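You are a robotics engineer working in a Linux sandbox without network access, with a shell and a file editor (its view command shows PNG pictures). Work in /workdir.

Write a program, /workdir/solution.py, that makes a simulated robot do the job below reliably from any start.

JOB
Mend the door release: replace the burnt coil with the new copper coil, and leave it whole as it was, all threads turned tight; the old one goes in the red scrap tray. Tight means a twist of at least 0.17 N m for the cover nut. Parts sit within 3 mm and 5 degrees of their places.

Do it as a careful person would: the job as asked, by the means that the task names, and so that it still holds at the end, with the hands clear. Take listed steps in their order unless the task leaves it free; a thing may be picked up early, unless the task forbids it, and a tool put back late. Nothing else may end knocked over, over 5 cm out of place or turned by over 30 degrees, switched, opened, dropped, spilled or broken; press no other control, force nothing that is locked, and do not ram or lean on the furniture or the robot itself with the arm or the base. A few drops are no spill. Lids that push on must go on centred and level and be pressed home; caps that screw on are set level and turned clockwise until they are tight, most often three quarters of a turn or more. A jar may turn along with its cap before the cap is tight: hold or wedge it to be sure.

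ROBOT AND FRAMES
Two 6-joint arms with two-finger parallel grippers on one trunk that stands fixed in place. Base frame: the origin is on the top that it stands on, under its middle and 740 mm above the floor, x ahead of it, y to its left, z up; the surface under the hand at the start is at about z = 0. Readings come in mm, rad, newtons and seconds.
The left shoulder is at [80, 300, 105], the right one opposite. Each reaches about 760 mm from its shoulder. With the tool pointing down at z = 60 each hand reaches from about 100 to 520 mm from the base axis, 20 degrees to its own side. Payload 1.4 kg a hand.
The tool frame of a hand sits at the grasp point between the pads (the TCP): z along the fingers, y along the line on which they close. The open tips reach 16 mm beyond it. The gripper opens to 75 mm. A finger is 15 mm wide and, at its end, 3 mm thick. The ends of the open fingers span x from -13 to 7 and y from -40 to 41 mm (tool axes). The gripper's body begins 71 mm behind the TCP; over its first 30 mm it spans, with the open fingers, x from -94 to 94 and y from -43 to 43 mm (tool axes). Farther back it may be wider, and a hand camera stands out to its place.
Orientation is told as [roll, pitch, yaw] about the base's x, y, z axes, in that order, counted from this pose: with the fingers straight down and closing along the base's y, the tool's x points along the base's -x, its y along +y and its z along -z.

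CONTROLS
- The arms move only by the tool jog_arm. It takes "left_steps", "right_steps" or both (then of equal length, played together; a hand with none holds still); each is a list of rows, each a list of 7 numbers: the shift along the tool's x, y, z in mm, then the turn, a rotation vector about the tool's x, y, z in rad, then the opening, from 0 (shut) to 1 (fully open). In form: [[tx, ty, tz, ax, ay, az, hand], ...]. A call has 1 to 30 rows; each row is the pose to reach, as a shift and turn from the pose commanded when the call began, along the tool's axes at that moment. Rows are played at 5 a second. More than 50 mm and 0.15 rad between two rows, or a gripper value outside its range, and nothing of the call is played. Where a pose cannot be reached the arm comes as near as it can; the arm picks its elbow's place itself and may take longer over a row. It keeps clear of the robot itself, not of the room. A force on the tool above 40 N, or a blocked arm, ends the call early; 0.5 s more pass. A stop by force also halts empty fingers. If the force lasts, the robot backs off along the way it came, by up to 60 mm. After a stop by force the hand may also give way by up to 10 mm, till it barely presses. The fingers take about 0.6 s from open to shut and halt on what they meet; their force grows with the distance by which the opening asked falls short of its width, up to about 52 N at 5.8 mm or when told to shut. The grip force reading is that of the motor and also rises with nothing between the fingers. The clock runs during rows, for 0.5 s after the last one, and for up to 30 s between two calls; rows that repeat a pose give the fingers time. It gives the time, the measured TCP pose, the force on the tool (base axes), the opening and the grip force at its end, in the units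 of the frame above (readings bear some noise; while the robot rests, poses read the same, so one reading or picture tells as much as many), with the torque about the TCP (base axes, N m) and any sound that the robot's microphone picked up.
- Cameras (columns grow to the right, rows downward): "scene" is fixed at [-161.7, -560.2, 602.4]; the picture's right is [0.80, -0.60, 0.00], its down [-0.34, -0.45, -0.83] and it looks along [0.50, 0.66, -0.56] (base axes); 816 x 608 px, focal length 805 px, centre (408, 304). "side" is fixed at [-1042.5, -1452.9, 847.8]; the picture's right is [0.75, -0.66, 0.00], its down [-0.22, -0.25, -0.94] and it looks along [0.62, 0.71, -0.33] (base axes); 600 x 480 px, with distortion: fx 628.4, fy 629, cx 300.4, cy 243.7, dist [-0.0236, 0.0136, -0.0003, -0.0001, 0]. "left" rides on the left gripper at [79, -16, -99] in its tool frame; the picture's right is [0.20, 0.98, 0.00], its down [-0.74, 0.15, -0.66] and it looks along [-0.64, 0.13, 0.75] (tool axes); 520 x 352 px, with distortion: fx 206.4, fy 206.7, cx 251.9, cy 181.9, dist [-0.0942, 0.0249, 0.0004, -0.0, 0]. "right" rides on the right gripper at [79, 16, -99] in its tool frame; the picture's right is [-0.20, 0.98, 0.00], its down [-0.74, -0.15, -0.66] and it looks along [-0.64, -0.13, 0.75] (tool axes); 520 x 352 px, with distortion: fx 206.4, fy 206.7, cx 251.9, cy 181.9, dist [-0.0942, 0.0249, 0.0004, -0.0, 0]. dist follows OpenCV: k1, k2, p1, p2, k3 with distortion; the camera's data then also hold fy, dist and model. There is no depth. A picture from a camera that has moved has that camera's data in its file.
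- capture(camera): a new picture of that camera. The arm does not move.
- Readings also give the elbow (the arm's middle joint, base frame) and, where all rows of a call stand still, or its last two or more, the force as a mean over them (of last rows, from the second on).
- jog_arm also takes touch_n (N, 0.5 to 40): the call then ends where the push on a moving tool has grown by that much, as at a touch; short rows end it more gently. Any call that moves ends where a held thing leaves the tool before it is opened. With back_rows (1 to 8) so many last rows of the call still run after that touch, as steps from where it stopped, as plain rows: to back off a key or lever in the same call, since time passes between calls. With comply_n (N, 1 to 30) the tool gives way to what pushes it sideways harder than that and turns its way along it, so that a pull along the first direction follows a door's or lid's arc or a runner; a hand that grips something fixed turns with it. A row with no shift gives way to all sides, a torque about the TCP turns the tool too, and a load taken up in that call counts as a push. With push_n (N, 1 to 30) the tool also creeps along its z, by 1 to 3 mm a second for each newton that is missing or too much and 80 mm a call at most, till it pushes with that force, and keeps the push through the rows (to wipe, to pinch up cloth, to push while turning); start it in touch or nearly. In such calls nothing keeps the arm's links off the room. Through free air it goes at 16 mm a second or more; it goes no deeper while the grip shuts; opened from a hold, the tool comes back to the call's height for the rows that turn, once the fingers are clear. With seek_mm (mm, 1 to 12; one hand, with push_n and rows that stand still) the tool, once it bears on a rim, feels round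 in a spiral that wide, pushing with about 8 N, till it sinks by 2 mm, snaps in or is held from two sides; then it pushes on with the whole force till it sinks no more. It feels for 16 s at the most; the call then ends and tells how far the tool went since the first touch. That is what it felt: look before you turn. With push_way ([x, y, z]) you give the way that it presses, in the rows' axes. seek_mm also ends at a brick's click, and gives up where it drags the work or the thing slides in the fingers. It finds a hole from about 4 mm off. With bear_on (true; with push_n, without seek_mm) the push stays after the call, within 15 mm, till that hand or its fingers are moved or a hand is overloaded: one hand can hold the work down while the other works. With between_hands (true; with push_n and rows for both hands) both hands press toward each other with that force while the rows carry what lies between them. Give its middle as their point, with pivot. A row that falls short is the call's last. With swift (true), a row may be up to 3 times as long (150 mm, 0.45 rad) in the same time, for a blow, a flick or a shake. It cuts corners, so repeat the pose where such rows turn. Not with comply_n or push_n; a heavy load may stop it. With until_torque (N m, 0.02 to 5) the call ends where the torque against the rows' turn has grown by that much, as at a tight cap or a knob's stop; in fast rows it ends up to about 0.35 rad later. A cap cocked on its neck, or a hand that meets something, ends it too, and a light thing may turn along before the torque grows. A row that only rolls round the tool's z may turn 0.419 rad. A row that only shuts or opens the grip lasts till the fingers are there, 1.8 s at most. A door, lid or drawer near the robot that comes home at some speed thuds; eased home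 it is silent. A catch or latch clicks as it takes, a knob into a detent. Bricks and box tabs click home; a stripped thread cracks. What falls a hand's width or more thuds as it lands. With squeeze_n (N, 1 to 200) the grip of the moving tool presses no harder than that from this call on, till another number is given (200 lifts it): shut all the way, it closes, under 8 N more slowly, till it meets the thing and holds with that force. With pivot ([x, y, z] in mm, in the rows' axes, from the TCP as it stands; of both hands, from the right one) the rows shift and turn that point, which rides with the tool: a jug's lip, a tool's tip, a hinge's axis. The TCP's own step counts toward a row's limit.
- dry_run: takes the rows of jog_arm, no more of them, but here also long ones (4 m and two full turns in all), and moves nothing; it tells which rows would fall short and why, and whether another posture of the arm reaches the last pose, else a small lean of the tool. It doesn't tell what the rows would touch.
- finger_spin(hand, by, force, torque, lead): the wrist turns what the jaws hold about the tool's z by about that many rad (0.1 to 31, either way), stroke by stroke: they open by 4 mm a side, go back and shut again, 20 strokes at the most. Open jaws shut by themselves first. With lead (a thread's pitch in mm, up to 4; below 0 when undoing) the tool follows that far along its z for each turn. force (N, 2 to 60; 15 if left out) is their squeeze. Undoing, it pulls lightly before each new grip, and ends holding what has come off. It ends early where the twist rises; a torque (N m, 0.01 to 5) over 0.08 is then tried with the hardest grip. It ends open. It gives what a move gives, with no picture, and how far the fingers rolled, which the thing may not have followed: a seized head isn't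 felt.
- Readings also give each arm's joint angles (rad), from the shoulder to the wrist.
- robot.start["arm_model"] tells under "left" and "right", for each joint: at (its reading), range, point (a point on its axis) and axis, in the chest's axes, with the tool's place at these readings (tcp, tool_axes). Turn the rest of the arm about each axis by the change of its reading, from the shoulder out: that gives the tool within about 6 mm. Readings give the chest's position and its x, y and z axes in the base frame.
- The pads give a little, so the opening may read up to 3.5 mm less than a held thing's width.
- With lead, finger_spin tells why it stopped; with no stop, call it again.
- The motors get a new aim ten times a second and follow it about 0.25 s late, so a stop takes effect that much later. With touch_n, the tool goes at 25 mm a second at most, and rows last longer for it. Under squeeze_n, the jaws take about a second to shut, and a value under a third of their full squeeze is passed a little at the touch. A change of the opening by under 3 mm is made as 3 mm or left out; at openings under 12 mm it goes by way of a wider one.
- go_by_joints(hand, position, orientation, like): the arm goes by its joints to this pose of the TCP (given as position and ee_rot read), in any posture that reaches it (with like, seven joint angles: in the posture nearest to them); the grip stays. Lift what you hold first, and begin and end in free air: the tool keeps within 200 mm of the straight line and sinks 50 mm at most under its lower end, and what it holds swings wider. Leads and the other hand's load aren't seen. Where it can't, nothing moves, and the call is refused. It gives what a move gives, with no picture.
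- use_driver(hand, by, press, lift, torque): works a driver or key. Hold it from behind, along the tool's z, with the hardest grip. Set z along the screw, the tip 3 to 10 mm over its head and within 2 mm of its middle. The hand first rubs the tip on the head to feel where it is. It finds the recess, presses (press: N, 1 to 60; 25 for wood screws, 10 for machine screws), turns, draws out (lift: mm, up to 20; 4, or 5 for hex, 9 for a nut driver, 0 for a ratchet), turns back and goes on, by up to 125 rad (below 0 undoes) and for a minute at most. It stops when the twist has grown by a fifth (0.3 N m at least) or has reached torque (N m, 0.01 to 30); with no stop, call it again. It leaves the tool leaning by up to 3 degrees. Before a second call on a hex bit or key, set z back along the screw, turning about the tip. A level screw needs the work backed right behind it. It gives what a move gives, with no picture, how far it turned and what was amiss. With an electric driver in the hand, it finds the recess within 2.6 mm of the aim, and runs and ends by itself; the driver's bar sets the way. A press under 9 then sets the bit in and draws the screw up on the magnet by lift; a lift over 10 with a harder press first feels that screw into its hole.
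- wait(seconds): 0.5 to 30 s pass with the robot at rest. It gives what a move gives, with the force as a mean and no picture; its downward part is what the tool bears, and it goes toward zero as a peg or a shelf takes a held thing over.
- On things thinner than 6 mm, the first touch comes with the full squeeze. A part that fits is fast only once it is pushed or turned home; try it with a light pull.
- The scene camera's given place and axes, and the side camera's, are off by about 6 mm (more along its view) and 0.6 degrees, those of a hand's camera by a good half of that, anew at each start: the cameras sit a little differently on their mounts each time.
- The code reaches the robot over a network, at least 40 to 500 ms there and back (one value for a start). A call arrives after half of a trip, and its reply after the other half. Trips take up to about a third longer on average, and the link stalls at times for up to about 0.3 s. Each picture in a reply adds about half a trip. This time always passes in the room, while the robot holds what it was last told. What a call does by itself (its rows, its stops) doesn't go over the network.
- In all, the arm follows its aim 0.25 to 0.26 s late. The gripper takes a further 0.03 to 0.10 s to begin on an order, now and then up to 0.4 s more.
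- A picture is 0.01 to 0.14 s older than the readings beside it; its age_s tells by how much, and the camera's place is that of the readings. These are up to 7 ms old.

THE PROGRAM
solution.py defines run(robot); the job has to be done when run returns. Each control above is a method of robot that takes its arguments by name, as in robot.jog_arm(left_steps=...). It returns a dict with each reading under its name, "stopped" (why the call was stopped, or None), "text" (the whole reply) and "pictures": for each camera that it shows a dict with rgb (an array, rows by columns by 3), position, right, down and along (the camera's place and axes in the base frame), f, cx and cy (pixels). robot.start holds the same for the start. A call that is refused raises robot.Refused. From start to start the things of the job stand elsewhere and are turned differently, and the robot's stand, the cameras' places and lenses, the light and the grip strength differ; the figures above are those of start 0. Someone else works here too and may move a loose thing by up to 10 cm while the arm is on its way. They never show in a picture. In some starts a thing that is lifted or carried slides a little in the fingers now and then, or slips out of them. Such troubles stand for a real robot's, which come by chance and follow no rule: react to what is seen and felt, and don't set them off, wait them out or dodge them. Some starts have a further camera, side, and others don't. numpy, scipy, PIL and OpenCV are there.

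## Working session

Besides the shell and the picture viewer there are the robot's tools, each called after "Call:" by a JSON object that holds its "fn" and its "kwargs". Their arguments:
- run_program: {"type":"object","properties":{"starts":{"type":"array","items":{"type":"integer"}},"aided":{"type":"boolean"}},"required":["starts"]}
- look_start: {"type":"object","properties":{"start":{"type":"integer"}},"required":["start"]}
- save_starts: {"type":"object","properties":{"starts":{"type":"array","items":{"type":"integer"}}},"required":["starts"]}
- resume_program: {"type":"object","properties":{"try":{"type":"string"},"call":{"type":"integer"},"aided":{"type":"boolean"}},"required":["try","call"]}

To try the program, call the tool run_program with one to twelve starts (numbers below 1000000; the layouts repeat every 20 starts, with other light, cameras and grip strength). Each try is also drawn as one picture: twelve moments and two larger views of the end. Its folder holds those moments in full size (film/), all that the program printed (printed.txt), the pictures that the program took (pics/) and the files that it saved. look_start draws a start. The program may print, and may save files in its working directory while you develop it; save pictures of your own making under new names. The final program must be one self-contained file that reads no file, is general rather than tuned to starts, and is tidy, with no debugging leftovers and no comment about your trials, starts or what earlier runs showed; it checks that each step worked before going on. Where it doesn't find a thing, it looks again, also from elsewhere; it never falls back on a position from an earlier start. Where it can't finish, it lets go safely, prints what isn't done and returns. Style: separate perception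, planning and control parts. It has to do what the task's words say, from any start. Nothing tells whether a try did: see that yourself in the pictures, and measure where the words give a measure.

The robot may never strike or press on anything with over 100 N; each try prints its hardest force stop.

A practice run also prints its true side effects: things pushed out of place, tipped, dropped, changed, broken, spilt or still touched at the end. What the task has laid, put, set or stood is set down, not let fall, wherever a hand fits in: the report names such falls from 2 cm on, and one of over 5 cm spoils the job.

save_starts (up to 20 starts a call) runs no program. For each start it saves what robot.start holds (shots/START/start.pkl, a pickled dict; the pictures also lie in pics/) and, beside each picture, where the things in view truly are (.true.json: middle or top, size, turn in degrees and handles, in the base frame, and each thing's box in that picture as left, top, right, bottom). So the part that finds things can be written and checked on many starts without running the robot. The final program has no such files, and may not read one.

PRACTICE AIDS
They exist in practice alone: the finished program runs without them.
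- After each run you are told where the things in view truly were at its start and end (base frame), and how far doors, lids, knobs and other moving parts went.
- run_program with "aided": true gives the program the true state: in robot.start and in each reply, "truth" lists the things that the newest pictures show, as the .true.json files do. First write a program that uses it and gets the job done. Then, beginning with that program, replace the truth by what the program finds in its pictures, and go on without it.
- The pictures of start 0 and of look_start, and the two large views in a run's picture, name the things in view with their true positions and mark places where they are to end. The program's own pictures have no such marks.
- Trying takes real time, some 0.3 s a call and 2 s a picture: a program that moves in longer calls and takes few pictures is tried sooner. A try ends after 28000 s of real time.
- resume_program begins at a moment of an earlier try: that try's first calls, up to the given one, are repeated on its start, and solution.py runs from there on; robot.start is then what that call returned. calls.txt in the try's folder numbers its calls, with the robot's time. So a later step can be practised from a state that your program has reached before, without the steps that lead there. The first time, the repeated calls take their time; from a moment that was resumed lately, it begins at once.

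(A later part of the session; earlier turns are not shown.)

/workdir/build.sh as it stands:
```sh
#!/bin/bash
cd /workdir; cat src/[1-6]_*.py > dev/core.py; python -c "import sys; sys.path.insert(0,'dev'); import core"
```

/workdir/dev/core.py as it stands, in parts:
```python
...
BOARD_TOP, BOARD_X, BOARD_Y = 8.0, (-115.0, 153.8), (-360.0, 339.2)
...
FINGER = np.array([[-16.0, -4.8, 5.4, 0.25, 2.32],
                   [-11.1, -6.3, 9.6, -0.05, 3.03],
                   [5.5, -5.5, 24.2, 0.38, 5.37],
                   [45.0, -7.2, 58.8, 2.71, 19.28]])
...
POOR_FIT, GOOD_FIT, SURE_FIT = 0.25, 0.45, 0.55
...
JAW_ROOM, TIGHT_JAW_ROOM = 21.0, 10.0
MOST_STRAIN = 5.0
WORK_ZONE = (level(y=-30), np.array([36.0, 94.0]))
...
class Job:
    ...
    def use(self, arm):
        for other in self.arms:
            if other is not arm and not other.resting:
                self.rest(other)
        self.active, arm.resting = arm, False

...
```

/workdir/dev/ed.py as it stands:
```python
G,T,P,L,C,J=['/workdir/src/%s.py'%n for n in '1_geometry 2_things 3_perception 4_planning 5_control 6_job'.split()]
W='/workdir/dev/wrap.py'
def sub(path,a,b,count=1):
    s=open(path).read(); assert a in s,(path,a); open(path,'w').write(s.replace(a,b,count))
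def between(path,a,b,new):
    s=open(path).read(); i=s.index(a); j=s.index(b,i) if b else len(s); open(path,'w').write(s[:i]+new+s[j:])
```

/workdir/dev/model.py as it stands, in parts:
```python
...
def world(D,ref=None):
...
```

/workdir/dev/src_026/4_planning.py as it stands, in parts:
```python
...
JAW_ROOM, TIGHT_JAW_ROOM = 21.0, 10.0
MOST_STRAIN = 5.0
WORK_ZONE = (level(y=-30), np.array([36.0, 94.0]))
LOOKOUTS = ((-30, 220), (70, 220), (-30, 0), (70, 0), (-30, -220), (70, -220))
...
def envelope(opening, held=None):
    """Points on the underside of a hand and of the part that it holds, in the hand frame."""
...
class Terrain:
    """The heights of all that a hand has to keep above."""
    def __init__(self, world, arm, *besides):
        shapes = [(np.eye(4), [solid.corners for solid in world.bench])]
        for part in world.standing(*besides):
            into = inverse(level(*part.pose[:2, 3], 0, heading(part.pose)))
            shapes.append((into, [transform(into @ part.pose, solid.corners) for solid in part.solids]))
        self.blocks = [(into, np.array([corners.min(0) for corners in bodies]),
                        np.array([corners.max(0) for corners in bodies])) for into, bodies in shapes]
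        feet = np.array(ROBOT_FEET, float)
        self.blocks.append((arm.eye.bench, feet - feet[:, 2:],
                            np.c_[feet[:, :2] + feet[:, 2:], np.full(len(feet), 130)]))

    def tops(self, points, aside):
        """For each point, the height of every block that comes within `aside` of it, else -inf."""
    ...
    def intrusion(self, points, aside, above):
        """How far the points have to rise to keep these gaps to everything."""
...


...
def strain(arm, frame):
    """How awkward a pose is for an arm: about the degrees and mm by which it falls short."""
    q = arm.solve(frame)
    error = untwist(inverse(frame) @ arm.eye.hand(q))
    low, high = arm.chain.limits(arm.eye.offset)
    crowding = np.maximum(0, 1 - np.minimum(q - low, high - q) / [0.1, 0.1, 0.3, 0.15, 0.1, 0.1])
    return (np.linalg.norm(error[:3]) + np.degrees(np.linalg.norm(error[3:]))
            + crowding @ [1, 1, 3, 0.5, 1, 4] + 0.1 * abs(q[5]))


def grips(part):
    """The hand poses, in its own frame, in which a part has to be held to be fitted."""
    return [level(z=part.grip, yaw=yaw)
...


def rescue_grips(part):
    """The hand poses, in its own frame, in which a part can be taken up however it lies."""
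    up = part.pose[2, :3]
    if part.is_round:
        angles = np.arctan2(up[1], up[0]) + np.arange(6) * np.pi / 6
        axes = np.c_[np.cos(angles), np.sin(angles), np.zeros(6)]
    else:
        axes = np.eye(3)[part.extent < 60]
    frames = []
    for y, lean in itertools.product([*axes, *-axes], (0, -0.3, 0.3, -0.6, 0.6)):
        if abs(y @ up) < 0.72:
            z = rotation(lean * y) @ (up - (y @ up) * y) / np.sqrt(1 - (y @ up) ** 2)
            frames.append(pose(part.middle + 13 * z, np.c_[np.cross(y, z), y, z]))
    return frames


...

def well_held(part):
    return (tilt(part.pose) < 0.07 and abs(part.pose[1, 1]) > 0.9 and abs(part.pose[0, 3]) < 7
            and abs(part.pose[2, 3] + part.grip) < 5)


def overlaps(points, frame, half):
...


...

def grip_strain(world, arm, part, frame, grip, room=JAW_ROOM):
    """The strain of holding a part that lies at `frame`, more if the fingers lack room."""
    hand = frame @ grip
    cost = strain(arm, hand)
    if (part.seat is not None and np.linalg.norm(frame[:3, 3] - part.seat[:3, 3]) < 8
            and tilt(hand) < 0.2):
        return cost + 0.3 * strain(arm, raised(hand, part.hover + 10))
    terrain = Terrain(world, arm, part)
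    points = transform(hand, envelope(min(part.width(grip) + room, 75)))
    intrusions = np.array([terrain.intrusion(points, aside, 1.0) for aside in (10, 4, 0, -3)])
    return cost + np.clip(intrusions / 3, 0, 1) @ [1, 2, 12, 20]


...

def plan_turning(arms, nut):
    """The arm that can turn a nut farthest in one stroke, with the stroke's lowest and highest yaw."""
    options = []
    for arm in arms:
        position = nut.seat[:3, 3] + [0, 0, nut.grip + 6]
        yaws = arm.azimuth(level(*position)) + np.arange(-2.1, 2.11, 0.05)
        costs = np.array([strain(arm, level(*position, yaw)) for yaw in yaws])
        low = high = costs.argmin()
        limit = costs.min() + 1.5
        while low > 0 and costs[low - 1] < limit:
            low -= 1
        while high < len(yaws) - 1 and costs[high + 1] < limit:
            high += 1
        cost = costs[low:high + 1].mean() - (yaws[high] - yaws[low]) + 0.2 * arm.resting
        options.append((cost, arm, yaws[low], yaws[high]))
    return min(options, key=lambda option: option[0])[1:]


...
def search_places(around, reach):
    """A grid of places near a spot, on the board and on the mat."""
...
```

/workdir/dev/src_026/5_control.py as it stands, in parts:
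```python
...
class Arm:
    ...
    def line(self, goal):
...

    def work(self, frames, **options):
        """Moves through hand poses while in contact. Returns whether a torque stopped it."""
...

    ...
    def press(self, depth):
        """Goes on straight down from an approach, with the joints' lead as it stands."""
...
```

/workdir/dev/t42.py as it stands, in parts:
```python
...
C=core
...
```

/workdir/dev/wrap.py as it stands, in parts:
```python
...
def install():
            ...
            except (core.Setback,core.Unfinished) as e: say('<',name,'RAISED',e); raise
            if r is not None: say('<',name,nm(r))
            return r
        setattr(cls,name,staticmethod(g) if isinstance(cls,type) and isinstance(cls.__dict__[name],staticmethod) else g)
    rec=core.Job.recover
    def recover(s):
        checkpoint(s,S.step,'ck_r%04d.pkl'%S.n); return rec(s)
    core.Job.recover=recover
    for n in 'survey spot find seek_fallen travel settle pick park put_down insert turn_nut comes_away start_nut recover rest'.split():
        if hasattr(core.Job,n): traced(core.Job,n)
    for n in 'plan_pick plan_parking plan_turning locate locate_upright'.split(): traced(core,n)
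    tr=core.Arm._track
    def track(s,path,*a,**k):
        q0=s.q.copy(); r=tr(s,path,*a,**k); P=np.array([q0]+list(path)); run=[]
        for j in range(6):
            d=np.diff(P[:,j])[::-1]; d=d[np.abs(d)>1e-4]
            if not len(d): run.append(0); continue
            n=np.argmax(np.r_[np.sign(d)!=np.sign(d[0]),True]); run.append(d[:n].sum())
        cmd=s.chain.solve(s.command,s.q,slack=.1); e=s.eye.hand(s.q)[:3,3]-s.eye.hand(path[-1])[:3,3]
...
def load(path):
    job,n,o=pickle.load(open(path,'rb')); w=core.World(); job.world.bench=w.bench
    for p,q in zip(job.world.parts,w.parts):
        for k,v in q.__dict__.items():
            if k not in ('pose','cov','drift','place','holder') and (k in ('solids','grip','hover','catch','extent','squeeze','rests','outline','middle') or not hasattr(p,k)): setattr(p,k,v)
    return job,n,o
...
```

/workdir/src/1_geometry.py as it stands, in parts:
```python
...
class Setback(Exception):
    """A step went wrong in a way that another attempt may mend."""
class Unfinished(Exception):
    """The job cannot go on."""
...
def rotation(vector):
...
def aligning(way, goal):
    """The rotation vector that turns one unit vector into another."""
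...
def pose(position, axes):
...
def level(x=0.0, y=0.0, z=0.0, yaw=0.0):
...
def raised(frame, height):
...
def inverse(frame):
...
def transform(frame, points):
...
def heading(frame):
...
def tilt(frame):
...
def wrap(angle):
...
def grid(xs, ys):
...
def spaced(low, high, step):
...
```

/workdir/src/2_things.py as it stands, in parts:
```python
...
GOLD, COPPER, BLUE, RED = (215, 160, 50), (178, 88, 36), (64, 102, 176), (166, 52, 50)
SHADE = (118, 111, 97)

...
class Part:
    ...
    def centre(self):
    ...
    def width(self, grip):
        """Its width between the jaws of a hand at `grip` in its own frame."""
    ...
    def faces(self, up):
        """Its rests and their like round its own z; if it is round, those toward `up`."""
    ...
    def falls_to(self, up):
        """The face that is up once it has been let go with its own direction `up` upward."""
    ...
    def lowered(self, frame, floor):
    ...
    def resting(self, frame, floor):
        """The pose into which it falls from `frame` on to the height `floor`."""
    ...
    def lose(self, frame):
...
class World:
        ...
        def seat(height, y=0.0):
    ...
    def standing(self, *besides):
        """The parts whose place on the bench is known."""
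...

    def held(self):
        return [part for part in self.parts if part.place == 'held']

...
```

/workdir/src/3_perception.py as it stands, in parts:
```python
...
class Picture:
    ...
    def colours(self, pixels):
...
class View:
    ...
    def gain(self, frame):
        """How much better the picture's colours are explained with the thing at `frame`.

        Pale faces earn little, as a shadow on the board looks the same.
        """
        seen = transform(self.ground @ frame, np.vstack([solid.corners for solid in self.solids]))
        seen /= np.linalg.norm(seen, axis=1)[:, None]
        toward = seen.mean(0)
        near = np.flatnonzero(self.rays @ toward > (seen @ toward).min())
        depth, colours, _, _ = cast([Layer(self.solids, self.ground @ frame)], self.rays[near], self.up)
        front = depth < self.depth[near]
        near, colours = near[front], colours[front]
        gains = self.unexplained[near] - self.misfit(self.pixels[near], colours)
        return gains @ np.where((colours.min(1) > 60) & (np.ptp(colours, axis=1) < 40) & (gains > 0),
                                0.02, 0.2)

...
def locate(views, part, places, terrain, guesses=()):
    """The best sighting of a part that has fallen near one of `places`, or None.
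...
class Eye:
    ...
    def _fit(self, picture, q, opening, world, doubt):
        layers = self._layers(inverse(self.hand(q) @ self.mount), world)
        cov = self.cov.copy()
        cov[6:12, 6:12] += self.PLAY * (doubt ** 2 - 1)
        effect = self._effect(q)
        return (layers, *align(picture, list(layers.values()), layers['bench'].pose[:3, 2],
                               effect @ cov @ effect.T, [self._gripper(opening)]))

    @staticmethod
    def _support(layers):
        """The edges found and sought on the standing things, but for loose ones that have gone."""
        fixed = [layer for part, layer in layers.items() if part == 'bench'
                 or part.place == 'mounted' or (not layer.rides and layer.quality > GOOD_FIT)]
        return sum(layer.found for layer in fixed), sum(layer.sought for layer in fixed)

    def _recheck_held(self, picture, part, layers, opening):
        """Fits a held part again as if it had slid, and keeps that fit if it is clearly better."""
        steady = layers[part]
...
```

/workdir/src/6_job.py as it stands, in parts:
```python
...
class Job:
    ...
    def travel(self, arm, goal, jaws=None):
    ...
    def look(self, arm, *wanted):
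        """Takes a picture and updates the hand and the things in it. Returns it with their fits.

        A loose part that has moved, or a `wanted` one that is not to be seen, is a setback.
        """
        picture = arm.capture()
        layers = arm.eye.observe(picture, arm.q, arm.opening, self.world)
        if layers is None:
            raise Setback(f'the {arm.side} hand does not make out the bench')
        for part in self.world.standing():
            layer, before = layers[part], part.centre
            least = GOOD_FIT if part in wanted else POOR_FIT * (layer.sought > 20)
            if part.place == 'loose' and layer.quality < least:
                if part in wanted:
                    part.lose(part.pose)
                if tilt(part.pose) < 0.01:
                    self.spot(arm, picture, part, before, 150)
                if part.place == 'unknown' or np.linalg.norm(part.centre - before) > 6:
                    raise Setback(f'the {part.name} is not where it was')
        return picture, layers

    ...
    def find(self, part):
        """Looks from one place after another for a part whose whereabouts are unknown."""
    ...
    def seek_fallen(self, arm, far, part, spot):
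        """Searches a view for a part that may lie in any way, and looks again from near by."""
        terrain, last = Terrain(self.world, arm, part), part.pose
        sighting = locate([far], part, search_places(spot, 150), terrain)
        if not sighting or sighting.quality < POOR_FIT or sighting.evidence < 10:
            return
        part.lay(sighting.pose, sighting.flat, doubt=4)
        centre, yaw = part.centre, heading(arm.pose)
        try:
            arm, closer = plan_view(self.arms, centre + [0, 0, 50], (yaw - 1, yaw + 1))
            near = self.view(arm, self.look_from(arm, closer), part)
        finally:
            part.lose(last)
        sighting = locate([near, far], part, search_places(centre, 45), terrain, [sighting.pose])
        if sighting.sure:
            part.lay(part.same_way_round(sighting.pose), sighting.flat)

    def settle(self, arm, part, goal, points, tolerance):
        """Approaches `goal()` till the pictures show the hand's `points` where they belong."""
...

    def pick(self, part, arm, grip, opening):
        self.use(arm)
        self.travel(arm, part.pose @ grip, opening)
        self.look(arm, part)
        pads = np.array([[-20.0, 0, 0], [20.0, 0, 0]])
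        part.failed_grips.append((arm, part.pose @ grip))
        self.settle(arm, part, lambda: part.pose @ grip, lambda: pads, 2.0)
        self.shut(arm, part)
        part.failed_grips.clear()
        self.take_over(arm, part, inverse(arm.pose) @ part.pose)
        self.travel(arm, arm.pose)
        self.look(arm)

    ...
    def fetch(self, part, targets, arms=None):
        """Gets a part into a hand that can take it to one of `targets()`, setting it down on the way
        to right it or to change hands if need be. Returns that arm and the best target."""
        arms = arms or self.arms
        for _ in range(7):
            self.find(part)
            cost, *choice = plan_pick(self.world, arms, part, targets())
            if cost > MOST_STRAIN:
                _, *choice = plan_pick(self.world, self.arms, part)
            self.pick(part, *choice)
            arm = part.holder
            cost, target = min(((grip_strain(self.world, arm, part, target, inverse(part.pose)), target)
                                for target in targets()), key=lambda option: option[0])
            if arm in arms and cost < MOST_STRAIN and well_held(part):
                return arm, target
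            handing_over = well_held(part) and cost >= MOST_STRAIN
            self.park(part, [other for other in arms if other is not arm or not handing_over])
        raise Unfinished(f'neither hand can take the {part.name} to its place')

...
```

```bash
cd /workdir; PYTHONPATH=dev python3 - <<'E'
from ed import *
sub(T,'SHADE = (118, 111, 97)','SHADE = (136, 130, 119)')
sub(P,'''        return gains @ np.where((colours.min(1) > 60) & (np.ptp(colours, axis=1) < 40) & (gains > 0),
                                0.02, 0.2)''','''        return gains @ np.where((colours.min(1) > 80) & (gains > 0), 0.02, 0.2)''')
sub(L,'''        for part in world.standing(*besides):
            into = inverse(''','''        for part in world.standing(*besides) + world.astray(*besides):
            into = inverse(''')
sub(T,'''    def held(self):
''','''    def astray(self, *besides):
        """The parts that have been lost sight of."""
        return [part for part in self.parts
                if part.place == 'unknown' and part.pose is not None and part not in besides]

    def held(self):
''')
between(L,'''def rescue_grips(part):''','''def well_held(part):''','''def rescue_grips(part, frame):
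    """The hand poses, in its own frame, in which a part can be taken up however it lies."""
    up = frame[2, :3]
    if part.is_round:
        angles = np.arctan2(up[1], up[0]) + np.arange(6) * np.pi / 6
        axes = np.c_[np.cos(angles), np.sin(angles), np.zeros(6)]
    else:
        axes = np.eye(3)[part.extent < 60]
    frames = []
    for y, share in itertools.product([*axes, *-axes], (0, -0.5, 0.5, -1, 1)):
        if abs(y @ up) < 0.72:
            z = rotation(share * part.lean * y) @ (up - (y @ up) * y) / np.sqrt(1 - (y @ up) ** 2)
            frames.append(pose(part.middle + 13 * z, np.c_[np.cross(y, z), y, z]))
    return frames


def righting(part, held):
    """How to lean a hand that holds a part at this pose, to leave it as near upright as it can stay.

    Returns the lean, and a cost for what is then left to do and for how far the part tips.
    """
    options = []
    for face in part.faces(held[2, :3]):
        turn = aligning(held[:3, :3] @ face, UP)
        needed = np.linalg.norm(turn) + 1e-9
        lean = min(needed, part.lean + 0.28 * abs(turn[0]) / needed)
        scant = rotation(turn * max(lean - 0.1, 0) / needed) @ held[:3, :3]
        if np.allclose(part.falls_to(scant[2]), face, atol=0.1):
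            options.append((pose(np.zeros(3), rotation(turn * lean / needed)),
                            8 * np.arccos(face[2]) + 4 * (needed - lean)))
    return min(options, key=lambda option: option[1])


def grip_choices(part, frame):
    """The grips on a part that lies at `frame`, each with a cost if it cannot be fitted from it."""
    choices = [(grip, 0.0) for grip in grips(part) if tilt(frame) < 0.6]
    if part.place != 'mounted':
        choices += [(grip, MOST_STRAIN + 1 + tilt(grip) + tilt(frame @ grip)
                     + righting(part, inverse(grip))[1]) for grip in rescue_grips(part, frame)]
    return sorted(choices, key=lambda choice: choice[1])


''')
between(L,'''def grip_strain(world''','''def plan_turning(''','''def crowding(world, arm, part, hand, opening):
    """A cost for the fingers' lack of room at a part; over HEMMED_IN, they would meet something."""
    terrain, points = Terrain(world, arm, part), transform(hand, envelope(opening))
    intrusions = np.array([terrain.intrusion(points, aside, 1.0) for aside in (10, 4, 0, -3)])
    return np.clip(intrusions / 3, 0, 1) @ [1, 2, 12, 20]


def grip_strain(world, arm, part, frame, grip, room=JAW_ROOM):
    """The strain of holding a part that lies at `frame`, more if the fingers lack room."""
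    hand = frame @ grip
    cost = strain(arm, hand)
    if (part.seat is not None and np.linalg.norm(frame[:3, 3] - part.seat[:3, 3]) < 8
            and tilt(hand) < 0.2):
        return cost + 0.3 * strain(arm, raised(hand, part.hover + 10))
    return cost + crowding(world, arm, part, hand, min(part.width(grip) + room, 75))


def plan_pick(world, arms, part, targets=()):
    """The best (strain, arm, grip, opening) for taking a part, on to one of `targets` if given."""
    best = (np.inf,)
    for (grip, extra), arm, room in itertools.product(grip_choices(part, part.pose), arms,
                                                      (JAW_ROOM, TIGHT_JAW_ROOM)):
        cost = extra + 0.4 * arm.resting + 3.5 * (room < JAW_ROOM)
        if cost < best[0]:
            cost += grip_strain(world, arm, part, part.pose, grip, room)
            cost += 3 * sum(np.allclose(hand[:3, :3], (part.pose @ grip)[:3, :3], atol=0.3)
                            for other, hand in part.failed_grips if other is arm)
            if targets and not extra:
                kept = level(z=part.grip) if part.is_round else grip
                cost += min(grip_strain(world, arm, part, target, kept) for target in targets)
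            if cost < best[0]:
                best = cost, arm, grip, min(part.width(grip) + room, 75)
    return best


def retaking_strain(world, takers, part, frame):
    """By how much the best grip on a part that lies at `frame` is worse than it could be."""
    choices, best = grip_choices(part, frame), np.inf
    for (grip, extra), arm in itertools.product(choices, takers):
        if extra < best:
            best = min(best, extra + grip_strain(world, arm, part, frame, grip))
    return best - choices[0][1]


def plan_parking(world, arm, part, takers=()):
    """A free place on the board near the hand for the held part, which `takers` can reach too."""
    here, grip = transform(arm.pose, part.centre)[:2], inverse(part.pose)
    lying = level(yaw=heading(arm.pose)) @ righting(part, part.pose)[0] @ part.pose
    lying = part.lowered(level(*-transform(lying, part.middle)) @ lying, BOARD_TOP)
    fallen = part.resting(lying, BOARD_TOP)
    board = np.transpose([BOARD_X, BOARD_Y]) + [[8], [-8]]
    others = [(level(*other.centre, heading(other.pose)),
               (other.extent[:2] if tilt(other.pose) < 0.3 else other.extent.max()) / 2
               + 26 * (other is world.coil))
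              for other in world.standing() if other.place == 'loose']
    squaring = wrap(np.arange(4) * np.pi / 2 - np.arctan2(lying[1, 0], lying[0, 0]))
    turns = np.r_[np.arange(-3, 5) * np.pi / 4, squaring[np.abs(np.sin(4 * squaring)) > 0.2]]
    choices = [(np.linalg.norm(spot - here) / 120 + abs(turn) + 6 * (gap < 22), spot, turn, gap)
               for spot in grid(spaced(*BOARD_X, 12), spaced(*BOARD_Y, 12))
               for turn in turns for gap in (22, 8)]
    best, tried = (np.inf, None), set()
    for cost, spot, turn, gap in sorted(choices, key=lambda choice: choice[0]):
        if cost > best[0]:
            break
        placing, cell = level(*spot, 0, turn), (turn, *spot // (24 + 48 * (len(tried) > 300)))
        points = transform(placing @ lying, part.outline)
        if (cell in tried or ((points[:, :2] < board[0]) | (points[:, :2] > board[1])).any()
                or overlaps(points, WORK_ZONE[0], WORK_ZONE[1] + 22)
                or any(overlaps(points, zone, half + gap) for zone, half in others)):
            continue
        tried.add(cell)
        cost += grip_strain(world, arm, part, placing @ lying, grip)
        if takers and cost < best[0]:
            cost += retaking_strain(world, takers, part, placing @ fallen)
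        best = min(best, (cost, placing @ lying), key=lambda option: option[0])
    if best[1] is None:
        raise Unfinished(f'there is no room to put the {part.name} down')
    return best[1]


def plan_drag(world, arms, part):
    """An arm, its pose with the shut fingertips on top of a part, and the way to draw that clear."""
    terrain, points = Terrain(world, arms[0], part), transform(part.pose, part.outline)

    def hindrance(way):
        end = part.centre + DRAG * way
        off_board = not (BOARD_X[0] < end[0] < BOARD_X[1] and BOARD_Y[0] < end[1] < BOARD_Y[1])
        blocked = sum((terrain.tops(points + share * DRAG * way, aside).max(1) > points[:, 2] + 1).mean()
                      for share in (0.3, 0.6, 1) for aside in (0, 8, 16))
        return blocked + off_board + np.linalg.norm(end[:2] - [-60, part.centre[1]]) / 1000

    way = min((rotation([0, 0, yaw])[:, 0] for yaw in np.arange(12) * np.pi / 6), key=hindrance)
    top = part.centre + UP * (part.extent / 2 / (np.abs(part.pose[2, :3]) + 1e-9)).min()
    options = [(arm, level(*top - UP * FINGER[0, 0], yaw))
               for arm in arms for yaw in np.arange(12) * np.pi / 6]
    arm, hand = min(options, key=lambda option: strain(*option) + crowding(world, option[0], part,
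                                                                           option[1], 0))
    return arm, hand, way


''')
sub(L,'MOST_STRAIN = 5.0\n','MOST_STRAIN, HEMMED_IN, DRAG = 5.0, 9.0, 30.0\n')
sub(L,'''    crowding = np.maximum(0, 1 - np.minimum(q - low, high - q) / [0.1, 0.1, 0.3, 0.15, 0.1, 0.1])
    return (np.linalg.norm(error[:3]) + np.degrees(np.linalg.norm(error[3:]))
            + crowding @ [1, 1, 3, 0.5, 1, 4] + 0.1 * abs(q[5]))''','''    near_end = np.maximum(0, 1 - np.minimum(q - low, high - q) / [0.1, 0.1, 0.3, 0.15, 0.1, 0.1])
    return (np.linalg.norm(error[:3]) + np.degrees(np.linalg.norm(error[3:]))
            + near_end @ [1, 1, 3, 0.5, 1, 4] + 0.1 * abs(q[5]))''')
# job
sub(J,'''            layer, before = layers[part], part.centre
            least = GOOD_FIT if part in wanted else POOR_FIT * (layer.sought > 20)
            if part.place == 'loose' and layer.quality < least:
''','''            layer, before = layers[part], part.centre
            least = GOOD_FIT if part in wanted else POOR_FIT * (layer.sought > 20)
            if part.place == 'loose' and layer.found < least * (layer.sought - 5):
''')
sub(J,'''        sighting = locate([far], part, search_places(spot, 150), terrain)
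''','''        sighting = locate([far], part, search_places(spot, 150), terrain, [last])
''')
sub(J,'''    def pick(self, part, arm, grip, opening):
        self.use(arm)
''','''    def pick(self, part, arm, grip, opening):
        has_room = crowding(self.world, arm, part, part.pose @ grip, opening) < HEMMED_IN
        if part.place == 'loose' and part.drags + 3 * has_room <= len(part.failed_grips):
            self.drag(part)
            raise Setback(f'the {part.name} had to be drawn clear')
        self.use(arm)
''')
sub(J,'''        part.failed_grips.clear()
''','''        part.failed_grips, part.drags = [], 0
''')
sub(J,'''    @staticmethod
    def shut(arm, part):''','''    def drag(self, part):
        """Presses the shut fingertips on a part and draws it to where they have more room."""
        arm, hand, way = plan_drag(self.world, self.arms, part)
        part.drags += 1
        self.use(arm)
        self.travel(arm, hand, 0)
        self.settle(arm, part, lambda: raised(hand, 4), lambda: np.zeros((1, 3)), 2.0)
        arm.press(10)
        part.lose(level(*DRAG * way) @ part.pose)
        arm.work([level(*way * run - 6 * UP) @ hand for run in spaced(0, DRAG + 4, 4)])
        arm.line(raised(arm.pose, 15))

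    @staticmethod
    def shut(arm, part):''')
sub(J,'for _ in range(7):\n            self.find(part)','for _ in range(9):\n            self.find(part)')
sub(W,"for n in 'survey spot find seek_fallen travel settle pick park","for n in 'drag survey spot find seek_fallen travel settle pick park")
sub(W,"for n in 'plan_pick plan_parking","for n in 'plan_drag plan_pick plan_parking")
sub(W,"('solids','grip','hover','catch','extent','squeeze','rests','outline','middle')","('solids','grip','hover','catch','extent','squeeze','rests','outline','middle','corners','lean')")
E
./build.sh; cat dev/t42.py
```

```text
import sys; sys.path.insert(0,'/workdir/dev')
from wrap import *
C=core
class R: start=pickle.load(open('/workdir/shots/0/start.pkl','rb'))
def mk(bx,by):
    j=C.Job(R); w=j.world
    for a in j.arms: a.eye.bench=C.level(bx,by); a.eye.bench_found=True
    w.tray.lay(C.level(20,-275,0,np.pi/2)); w.nuts[0].lay(C.level(0,102,8)); w.nuts[1].lay(C.level(75,-30,8)); w.cover.lay(C.level(-60,150,8,np.pi/2)); w.bar.lay(C.level(-70,-10,8,np.pi/2)); w.burnt.lay(C.level(20,-275,4)); w.coil.lay(C.level(40,250,8))
    return j,w
rng=np.random.default_rng(int(sys.argv[1]))
for key,rest in [('coil',C.ON_SIDE),('coil',C.ON_END),('coil',C.UPSIDE_DOWN),('nutA',C.ON_SIDE),('nutA',C.UPSIDE_DOWN),('bar',C.ON_SIDE),('cover',C.ON_SIDE),('burnt',C.ON_END)]:
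    bx,by=rng.choice([235,285,335]),rng.choice([-90,10,110]); j,w=mk(bx,by); p=w.parts[KEY.index(key)]
    att=p.attitudes([rest]); F=C.level(70 if key!='cover' else 95,rng.uniform(40,120),8)@att[rng.integers(len(att))]; p.lay(F,flat=False)
    print(key,rest,(bx,by),'at',f(p.centre,0),'up',f(p.pose[2,:3],2))
    for rnd in range(5):
        t0=time.time(); cost,arm,grip,op=C.plan_pick(w,j.arms,p,[p.seat@C.level(yaw=t) for t in p.turns]); t1=time.time()
        H=p.pose@grip; print('   pick',arm.side,'cost %.1f'%cost,pf(H),'open %.0f'%op,'tilt in hand %.0f'%np.degrees(C.tilt(grip)),'%.1fs'%(t1-t0),end=' ')
        route=C.plan_route(w,arm,H,op); arm.q=arm.solve(H); j.take_over(arm,p,C.inverse(arm.pose)@p.pose)
        if C.well_held(p): print('well held'); break
        T=C.plan_parking(w,arm,p,j.arms); Hp=T@C.inverse(p.pose); route=C.plan_route(w,arm,Hp,0); arm.held=None
        print('park',f(C.transform(T,p.middle),0),'tilt %.0f'%np.degrees(C.tilt(T)),'hand',pf(Hp),'strain %.1f'%C.strain(arm,Hp),'%.1fs'%(time.time()-t1))
        # tip to the nearest face
        u=T[2,:3].copy()
        if p.is_round: tgt=np.array([0,0,np.sign(u[2])]) if abs(u[2])>.6 else np.r_[u[:2],0]/np.linalg.norm(u[:2])
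        else: k=np.abs(u).argmax(); tgt=np.eye(3)[k]*np.sign(u[k])
        ax=np.cross(tgt,u); n=np.linalg.norm(ax); Rm=T[:3,:3]@(C.rotation(ax/n*np.arcsin(min(n,1))) if n>1e-6 else np.eye(3))
        c=C.transform(T,p.middle); c[2]=8+(np.abs(Rm)@p.extent)[2]/2; F=C.pose(c-Rm@p.middle,Rm); p.lay(F); print('      now up',f(p.pose[2,:3],2))
```

```bash
cd /workdir; python3 - <<'E'
s=open('dev/t42.py').read()
s=s.replace("[('coil',C.ON_SIDE),('coil',C.ON_END),('coil',C.UPSIDE_DOWN),('nutA',C.ON_SIDE),('nutA',C.UPSIDE_DOWN),('bar',C.ON_SIDE),('cover',C.ON_SIDE),('burnt',C.ON_END)]","[('cover',C.UPSIDE_DOWN),('cover',C.UPSIDE_DOWN),('cover',C.ON_SIDE),('coil',C.ON_SIDE),('coil',C.UPSIDE_DOWN),('nutA',C.NUT_RESTS[1]),('nutA',C.UPSIDE_DOWN),('bar',C.ON_SIDE)]")
s=s[:s.index("        # tip to")]+"        p.lay(p.resting(T,8))\n"
s=s.replace("range(5)","range(7)").replace("70 if key!='cover' else 95","70 if key!='cover' else 105")
open('dev/t42.py','w').write(s)
E
export OMP_NUM_THREADS=1; (python3 dev/t42.py 1 > /tmp/a0.txt 2>&1 & python3 dev/t42.py 2 > /tmp/a1.txt 2>&1; wait); cat /tmp/a0.txt /tmp/a1.txt | cut -c1-220
```

```text
cover [-0. -0. -1.] (np.int64(285), np.int64(10)) at (105 116 29) up (0.00 0.00 -1.00)
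   pick left cost 23.8 (105.0 116.0 42.0)(0.0 0.0 11.2) open 75 tilt in hand 180 0.2s park (107 114 42) tilt 119 hand (95.6 114.0 48.0)(-61.3 -0.0 90.0) strain 0.8 2.6s
   pick left cost 9.7 (107.1 114.0 48.0)(0.0 0.0 -90.0) open 63 tilt in hand 90 0.0s park (107 114 39) tilt 29 hand (95.6 114.0 45.6)(61.3 0.0 -90.0) strain 0.1 1.7s
   pick left cost 1.1 (107.1 114.0 40.0)(0.0 0.0 90.0) open 75 tilt in hand 0 0.0s well held
cover [-0. -0. -1.] (np.int64(235), np.int64(110)) at (105 65 29) up (0.00 0.00 -1.00)
   pick left cost 23.7 (105.0 64.9 42.0)(0.0 0.0 -5.6) open 75 tilt in hand 180 0.2s park (84 126 42) tilt 119 hand (74.9 118.7 48.0)(61.3 0.0 -50.6) strain 0.0 2.9s
   pick left cost 9.6 (83.7 125.9 48.0)(0.0 0.0 -50.6) open 63 tilt in hand 90 0.0s park (107 114 39) tilt 29 hand (95.6 114.0 45.6)(61.3 0.0 -90.0) strain 2.2 2.6s
   pick left cost 0.3 (107.1 114.0 40.0)(0.0 0.0 90.0) open 75 tilt in hand 0 0.0s well held
cover [0. 1. 0.] (np.int64(335), np.int64(10)) at (105 106 35) up (0.00 1.00 0.00)
   pick left cost 9.7 (105.0 106.2 48.0)(0.0 0.0 -85.6) open 63 tilt in hand 90 0.0s park (107 126 39) tilt 29 hand (95.7 125.0 45.6)(61.3 -0.0 -85.6) strain 0.1 2.7s
   pick left cost 1.4 (107.1 125.9 40.0)(0.0 0.0 94.4) open 75 tilt in hand 0 0.1s well held
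coil [0. 1. 0.] (np.int64(285), np.int64(10)) at (70 42 21) up (0.00 1.00 0.00)
   pick left cost 10.2 (68.0 45.6 33.3)(0.0 -17.8 -60.0) open 57 tilt in hand 72 0.1s park (37 173 27) tilt 37 hand (36.9 165.7 37.2)(-0.0 35.5 -90.0) strain 0.1 1.9s
   pick left cost 0.1 (36.9 173.3 36.0)(0.0 0.0 -0.0) open 47 tilt in hand 0 0.1s well held
coil [-0. -0. -1.] (np.int64(335), np.int64(110)) at (70 83 22) up (0.00 0.00 -1.00)
   pick left cost 24.1 (73.8 89.6 32.2)(-0.0 35.5 60.0) open 57 tilt in hand 144 0.1s park (84 150 25) tilt 109 hand (83.7 142.0 35.1)(0.0 -35.5 90.0) strain 0.2 2.5s
   pick left cost 9.0 (83.7 157.1 31.5)(0.0 35.5 90.0) open 57 tilt in hand 54 0.1s park (84 150 25) tilt 19 hand (83.7 142.0 35.6)(-0.0 -35.5 90.0) strain 0.2 0.2s
   pick left cost 0.1 (83.7 149.6 36.0)(0.0 0.0 -0.0) open 47 tilt in hand 0 0.1s well held
nutA [0.  0.8 0.6] (np.int64(235), np.int64(10)) at (70 64 19) up (0.00 0.80 0.60)
   pick right cost 7.0 (66.2 63.3 31.5)(0.0 -17.8 14.2) open 45 tilt in hand 35 0.2s park (14 126 16) tilt 0 hand (20.0 122.0 26.6)(0.0 35.2 -30.8) strain 0.1 2.9s
   pick left cost 0.1 (13.6 125.9 27.5)(0.0 0.0 -30.8) open 45 tilt in hand 0 0.3s well held
nutA [-0. -0. -1.] (np.int64(235), np.int64(10)) at (70 51 16) up (0.00 0.00 -1.00)
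   pick left cost 23.7 (70.0 58.3 26.6)(0.0 -35.5 -90.0) open 45 tilt in hand 144 0.4s park (72 150 21) tilt 109 hand (72.0 142.0 31.9)(0.0 35.5 -90.0) strain 0.1 1.8s
   pick left cost 8.5 (72.0 157.1 30.6)(0.0 -35.5 -90.0) open 45 tilt in hand 48 0.1s park (72 150 17) tilt 13 hand (72.0 142.0 28.1)(0.0 35.5 -90.0) strain 0.1 0.3s
   pick left cost 0.1 (72.0 149.6 27.5)(0.0 0.0 -30.0) open 45 tilt in hand 0 0.3s well held
bar [0. 1. 0.] (np.int64(285), np.int64(10)) at (70 56 16) up (0.00 1.00 0.00)
   pick left cost 10.3 (70.0 56.3 29.0)(0.0 0.0 8.2) open 30 tilt in hand 90 0.0s park (84 78 17) tilt 38 hand (77.6 70.3 24.6)(51.6 0.0 -36.8) strain 0.1 4.9s
   pick right cost 2.8 (83.7 78.5 28.0)(0.0 0.0 -36.8) open 37 tilt in hand 0 0.1s well held
cover [-0. -0. -1.] (np.int64(335), np.int64(-90)) at (105 64 29) up (0.00 0.00 -1.00)
   pick right cost 23.8 (104.0 59.0 41.0)(-0.0 -22.6 78.8) open 75 tilt in hand 157 0.2s park (84 150 51) tilt 116 hand (81.5 138.4 57.2)(61.3 0.0 -11.3) strain 0.1 2.3s
   pick left cost 9.6 (83.7 149.6 48.0)(0.0 0.0 11.4) open 63 tilt in hand 90 0.0s park (-68 150 39) tilt 29 hand (-79.7 149.6 45.6)(61.3 -0.0 -90.0) strain 0.0 2.7s
   pick right cost 0.2 (-68.3 149.6 40.0)(0.0 0.0 90.0) open 75 tilt in hand 0 0.1s well held
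cover [-0. -0. -1.] (np.int64(335), np.int64(10)) at (105 88 29) up (0.00 0.00 -1.00)
   pick left cost 23.8 (105.0 88.0 42.0)(0.0 0.0 16.9) open 75 tilt in hand 180 0.2s park (107 90 42) tilt 119 hand (95.6 90.3 48.0)(-61.3 0.0 90.0) strain 0.2 2.6s
   pick left cost 9.7 (107.1 90.3 48.0)(0.0 0.0 -90.0) open 63 tilt in hand 90 0.0s park (107 126 39) tilt 29 hand (95.6 125.9 45.6)(61.3 -0.0 -90.0) strain 0.1 1.8s
   pick left cost 0.3 (107.1 125.9 40.0)(0.0 0.0 90.0) open 75 tilt in hand 0 0.0s well held
cover [0. 1. 0.] (np.int64(335), np.int64(110)) at (105 55 35) up (0.00 1.00 0.00)
   pick left cost 9.6 (105.0 55.0 48.0)(0.0 0.0 -41.3) open 63 tilt in hand 90 0.1s park (107 67 39) tilt 29 hand (95.7 65.9 45.6)(-61.3 -0.0 93.7) strain 0.2 2.8s
   pick left cost 0.3 (107.1 66.6 40.0)(0.0 0.0 93.7) open 75 tilt in hand 0 0.1s well held
coil [0. 1. 0.] (np.int64(235), np.int64(10)) at (70 93 21) up (0.00 1.00 0.00)
   pick left cost 10.6 (71.0 88.8 33.3)(0.0 17.8 -75.0) open 48 tilt in hand 90 0.1s park (107 90 30) tilt 38 hand (97.2 87.7 37.8)(51.6 -0.0 -75.0) strain 0.0 4.4s
   pick left cost 0.2 (107.1 90.3 36.0)(0.0 0.0 -92.8) open 47 tilt in hand 0 0.1s well held
coil [-0. -0. -1.] (np.int64(235), np.int64(10)) at (70 52 22) up (0.00 0.00 -1.00)
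   pick right cost 24.3 (67.2 49.2 34.0)(-0.0 -17.8 45.0) open 57 tilt in hand 162 0.2s park (37 173 26) tilt 127 hand (42.3 167.9 36.9)(0.0 35.5 -45.0) strain 0.2 3.5s
   pick left cost 8.9 (31.6 178.6 31.5)(0.0 -35.5 -45.0) open 57 tilt in hand 54 0.1s park (37 197 25) tilt 19 hand (42.3 191.6 35.6)(-0.0 35.5 -45.0) strain 0.5 0.5s
   pick left cost 0.2 (36.9 197.0 36.0)(0.0 0.0 45.0) open 47 tilt in hand 0 0.1s well held
nutA [0.  0.8 0.6] (np.int64(285), np.int64(110)) at (70 74 19) up (0.00 0.80 0.60)
   pick left cost 6.9 (66.4 75.4 31.5)(0.0 -17.8 -23.7) open 45 tilt in hand 35 0.1s park (14 150 16) tilt 0 hand (20.4 146.6 26.6)(-0.0 35.2 -23.7) strain 0.5 2.1s
   pick left cost 0.1 (13.6 149.6 27.5)(0.0 0.0 -23.7) open 45 tilt in hand 0 0.4s well held
nutA [-0. -0. -1.] (np.int64(235), np.int64(10)) at (70 117 16) up (0.00 0.00 -1.00)
   pick left cost 24.0 (70.0 109.8 26.6)(-0.0 35.5 -90.0) open 45 tilt in hand 144 0.4s park (84 150 21) tilt 109 hand (83.7 157.1 31.9)(-0.0 -35.5 -90.0) strain 0.1 0.8s
   pick right cost 8.4 (83.7 142.0 30.6)(0.0 -35.5 90.0) open 45 tilt in hand 48 0.0s park (107 173 17) tilt 13 hand (99.5 173.3 28.1)(-0.0 35.5 180.0) strain 0.2 4.6s
   pick left cost 0.1 (107.1 173.3 27.5)(0.0 0.0 -0.0) open 45 tilt in hand 0 0.4s well held
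bar [0. 1. 0.] (np.int64(335), np.int64(110)) at (70 71 16) up (0.00 1.00 0.00)
   pick left cost 10.3 (70.0 71.3 29.0)(0.0 0.0 16.4) open 30 tilt in hand 90 0.0s park (95 102 17) tilt 38 hand (92.5 112.0 24.6)(-51.6 -0.0 16.4) strain 0.0 5.0s
   pick left cost 0.2 (95.4 102.2 28.0)(0.0 0.0 16.4) open 37 tilt in hand 0 0.0s well held
```

```bash
cd /workdir; ls; wc -l src/*.py; cat build.sh; cat solution.py; ls dev | head -100
```

```text
build.sh
dev
pics
runs
shots
solution.py
src
start0
  124 src/1_geometry.py
  320 src/2_things.py
  559 src/3_perception.py
  368 src/4_planning.py
  181 src/5_control.py
  453 src/6_job.py
 2005 total
#!/bin/bash
cd /workdir; cat src/[1-6]_*.py > dev/core.py; python -c "import sys; sys.path.insert(0,'dev'); import core"
import sys; sys.path.insert(0,'/workdir/dev')
import wrap
def run(robot):
    k=int(abs(sum(robot.start['right_position']))*10)
    wrap.run(robot,drop=0.3,bias=2.5*(k%2))
D.pkl
D2.pkl
D3.pkl
F.pkl
__pycache__
a.png
armdev.py
b.png
ba.py
c.png
core.py
core024.py
core026.py
dev2.py
dims.pkl
dims.py
ed.py
inc.sh
ins.py
kin.py
kin1.pkl
loc.py
mk.py
model.py
mont.py
prs.py
raw.py
reach.py
sheet.py
sheet0.png
sheet1.png
show.py
src_024
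src_026
t1.py
t10.py
t11.py
t12.py
t13.py
t14.py
t15.py
t16.py
t2.py
t3.py
t30.py
t4.py
t40.py
t41.py
t42.py
t43.py
t44.py
t45.py
t46.py
t5.py
t6.py
t7.py
t8.py
t9.py
tr.sh
trk.py
ts.sh
tt.py
vis.py
wrap.py
```

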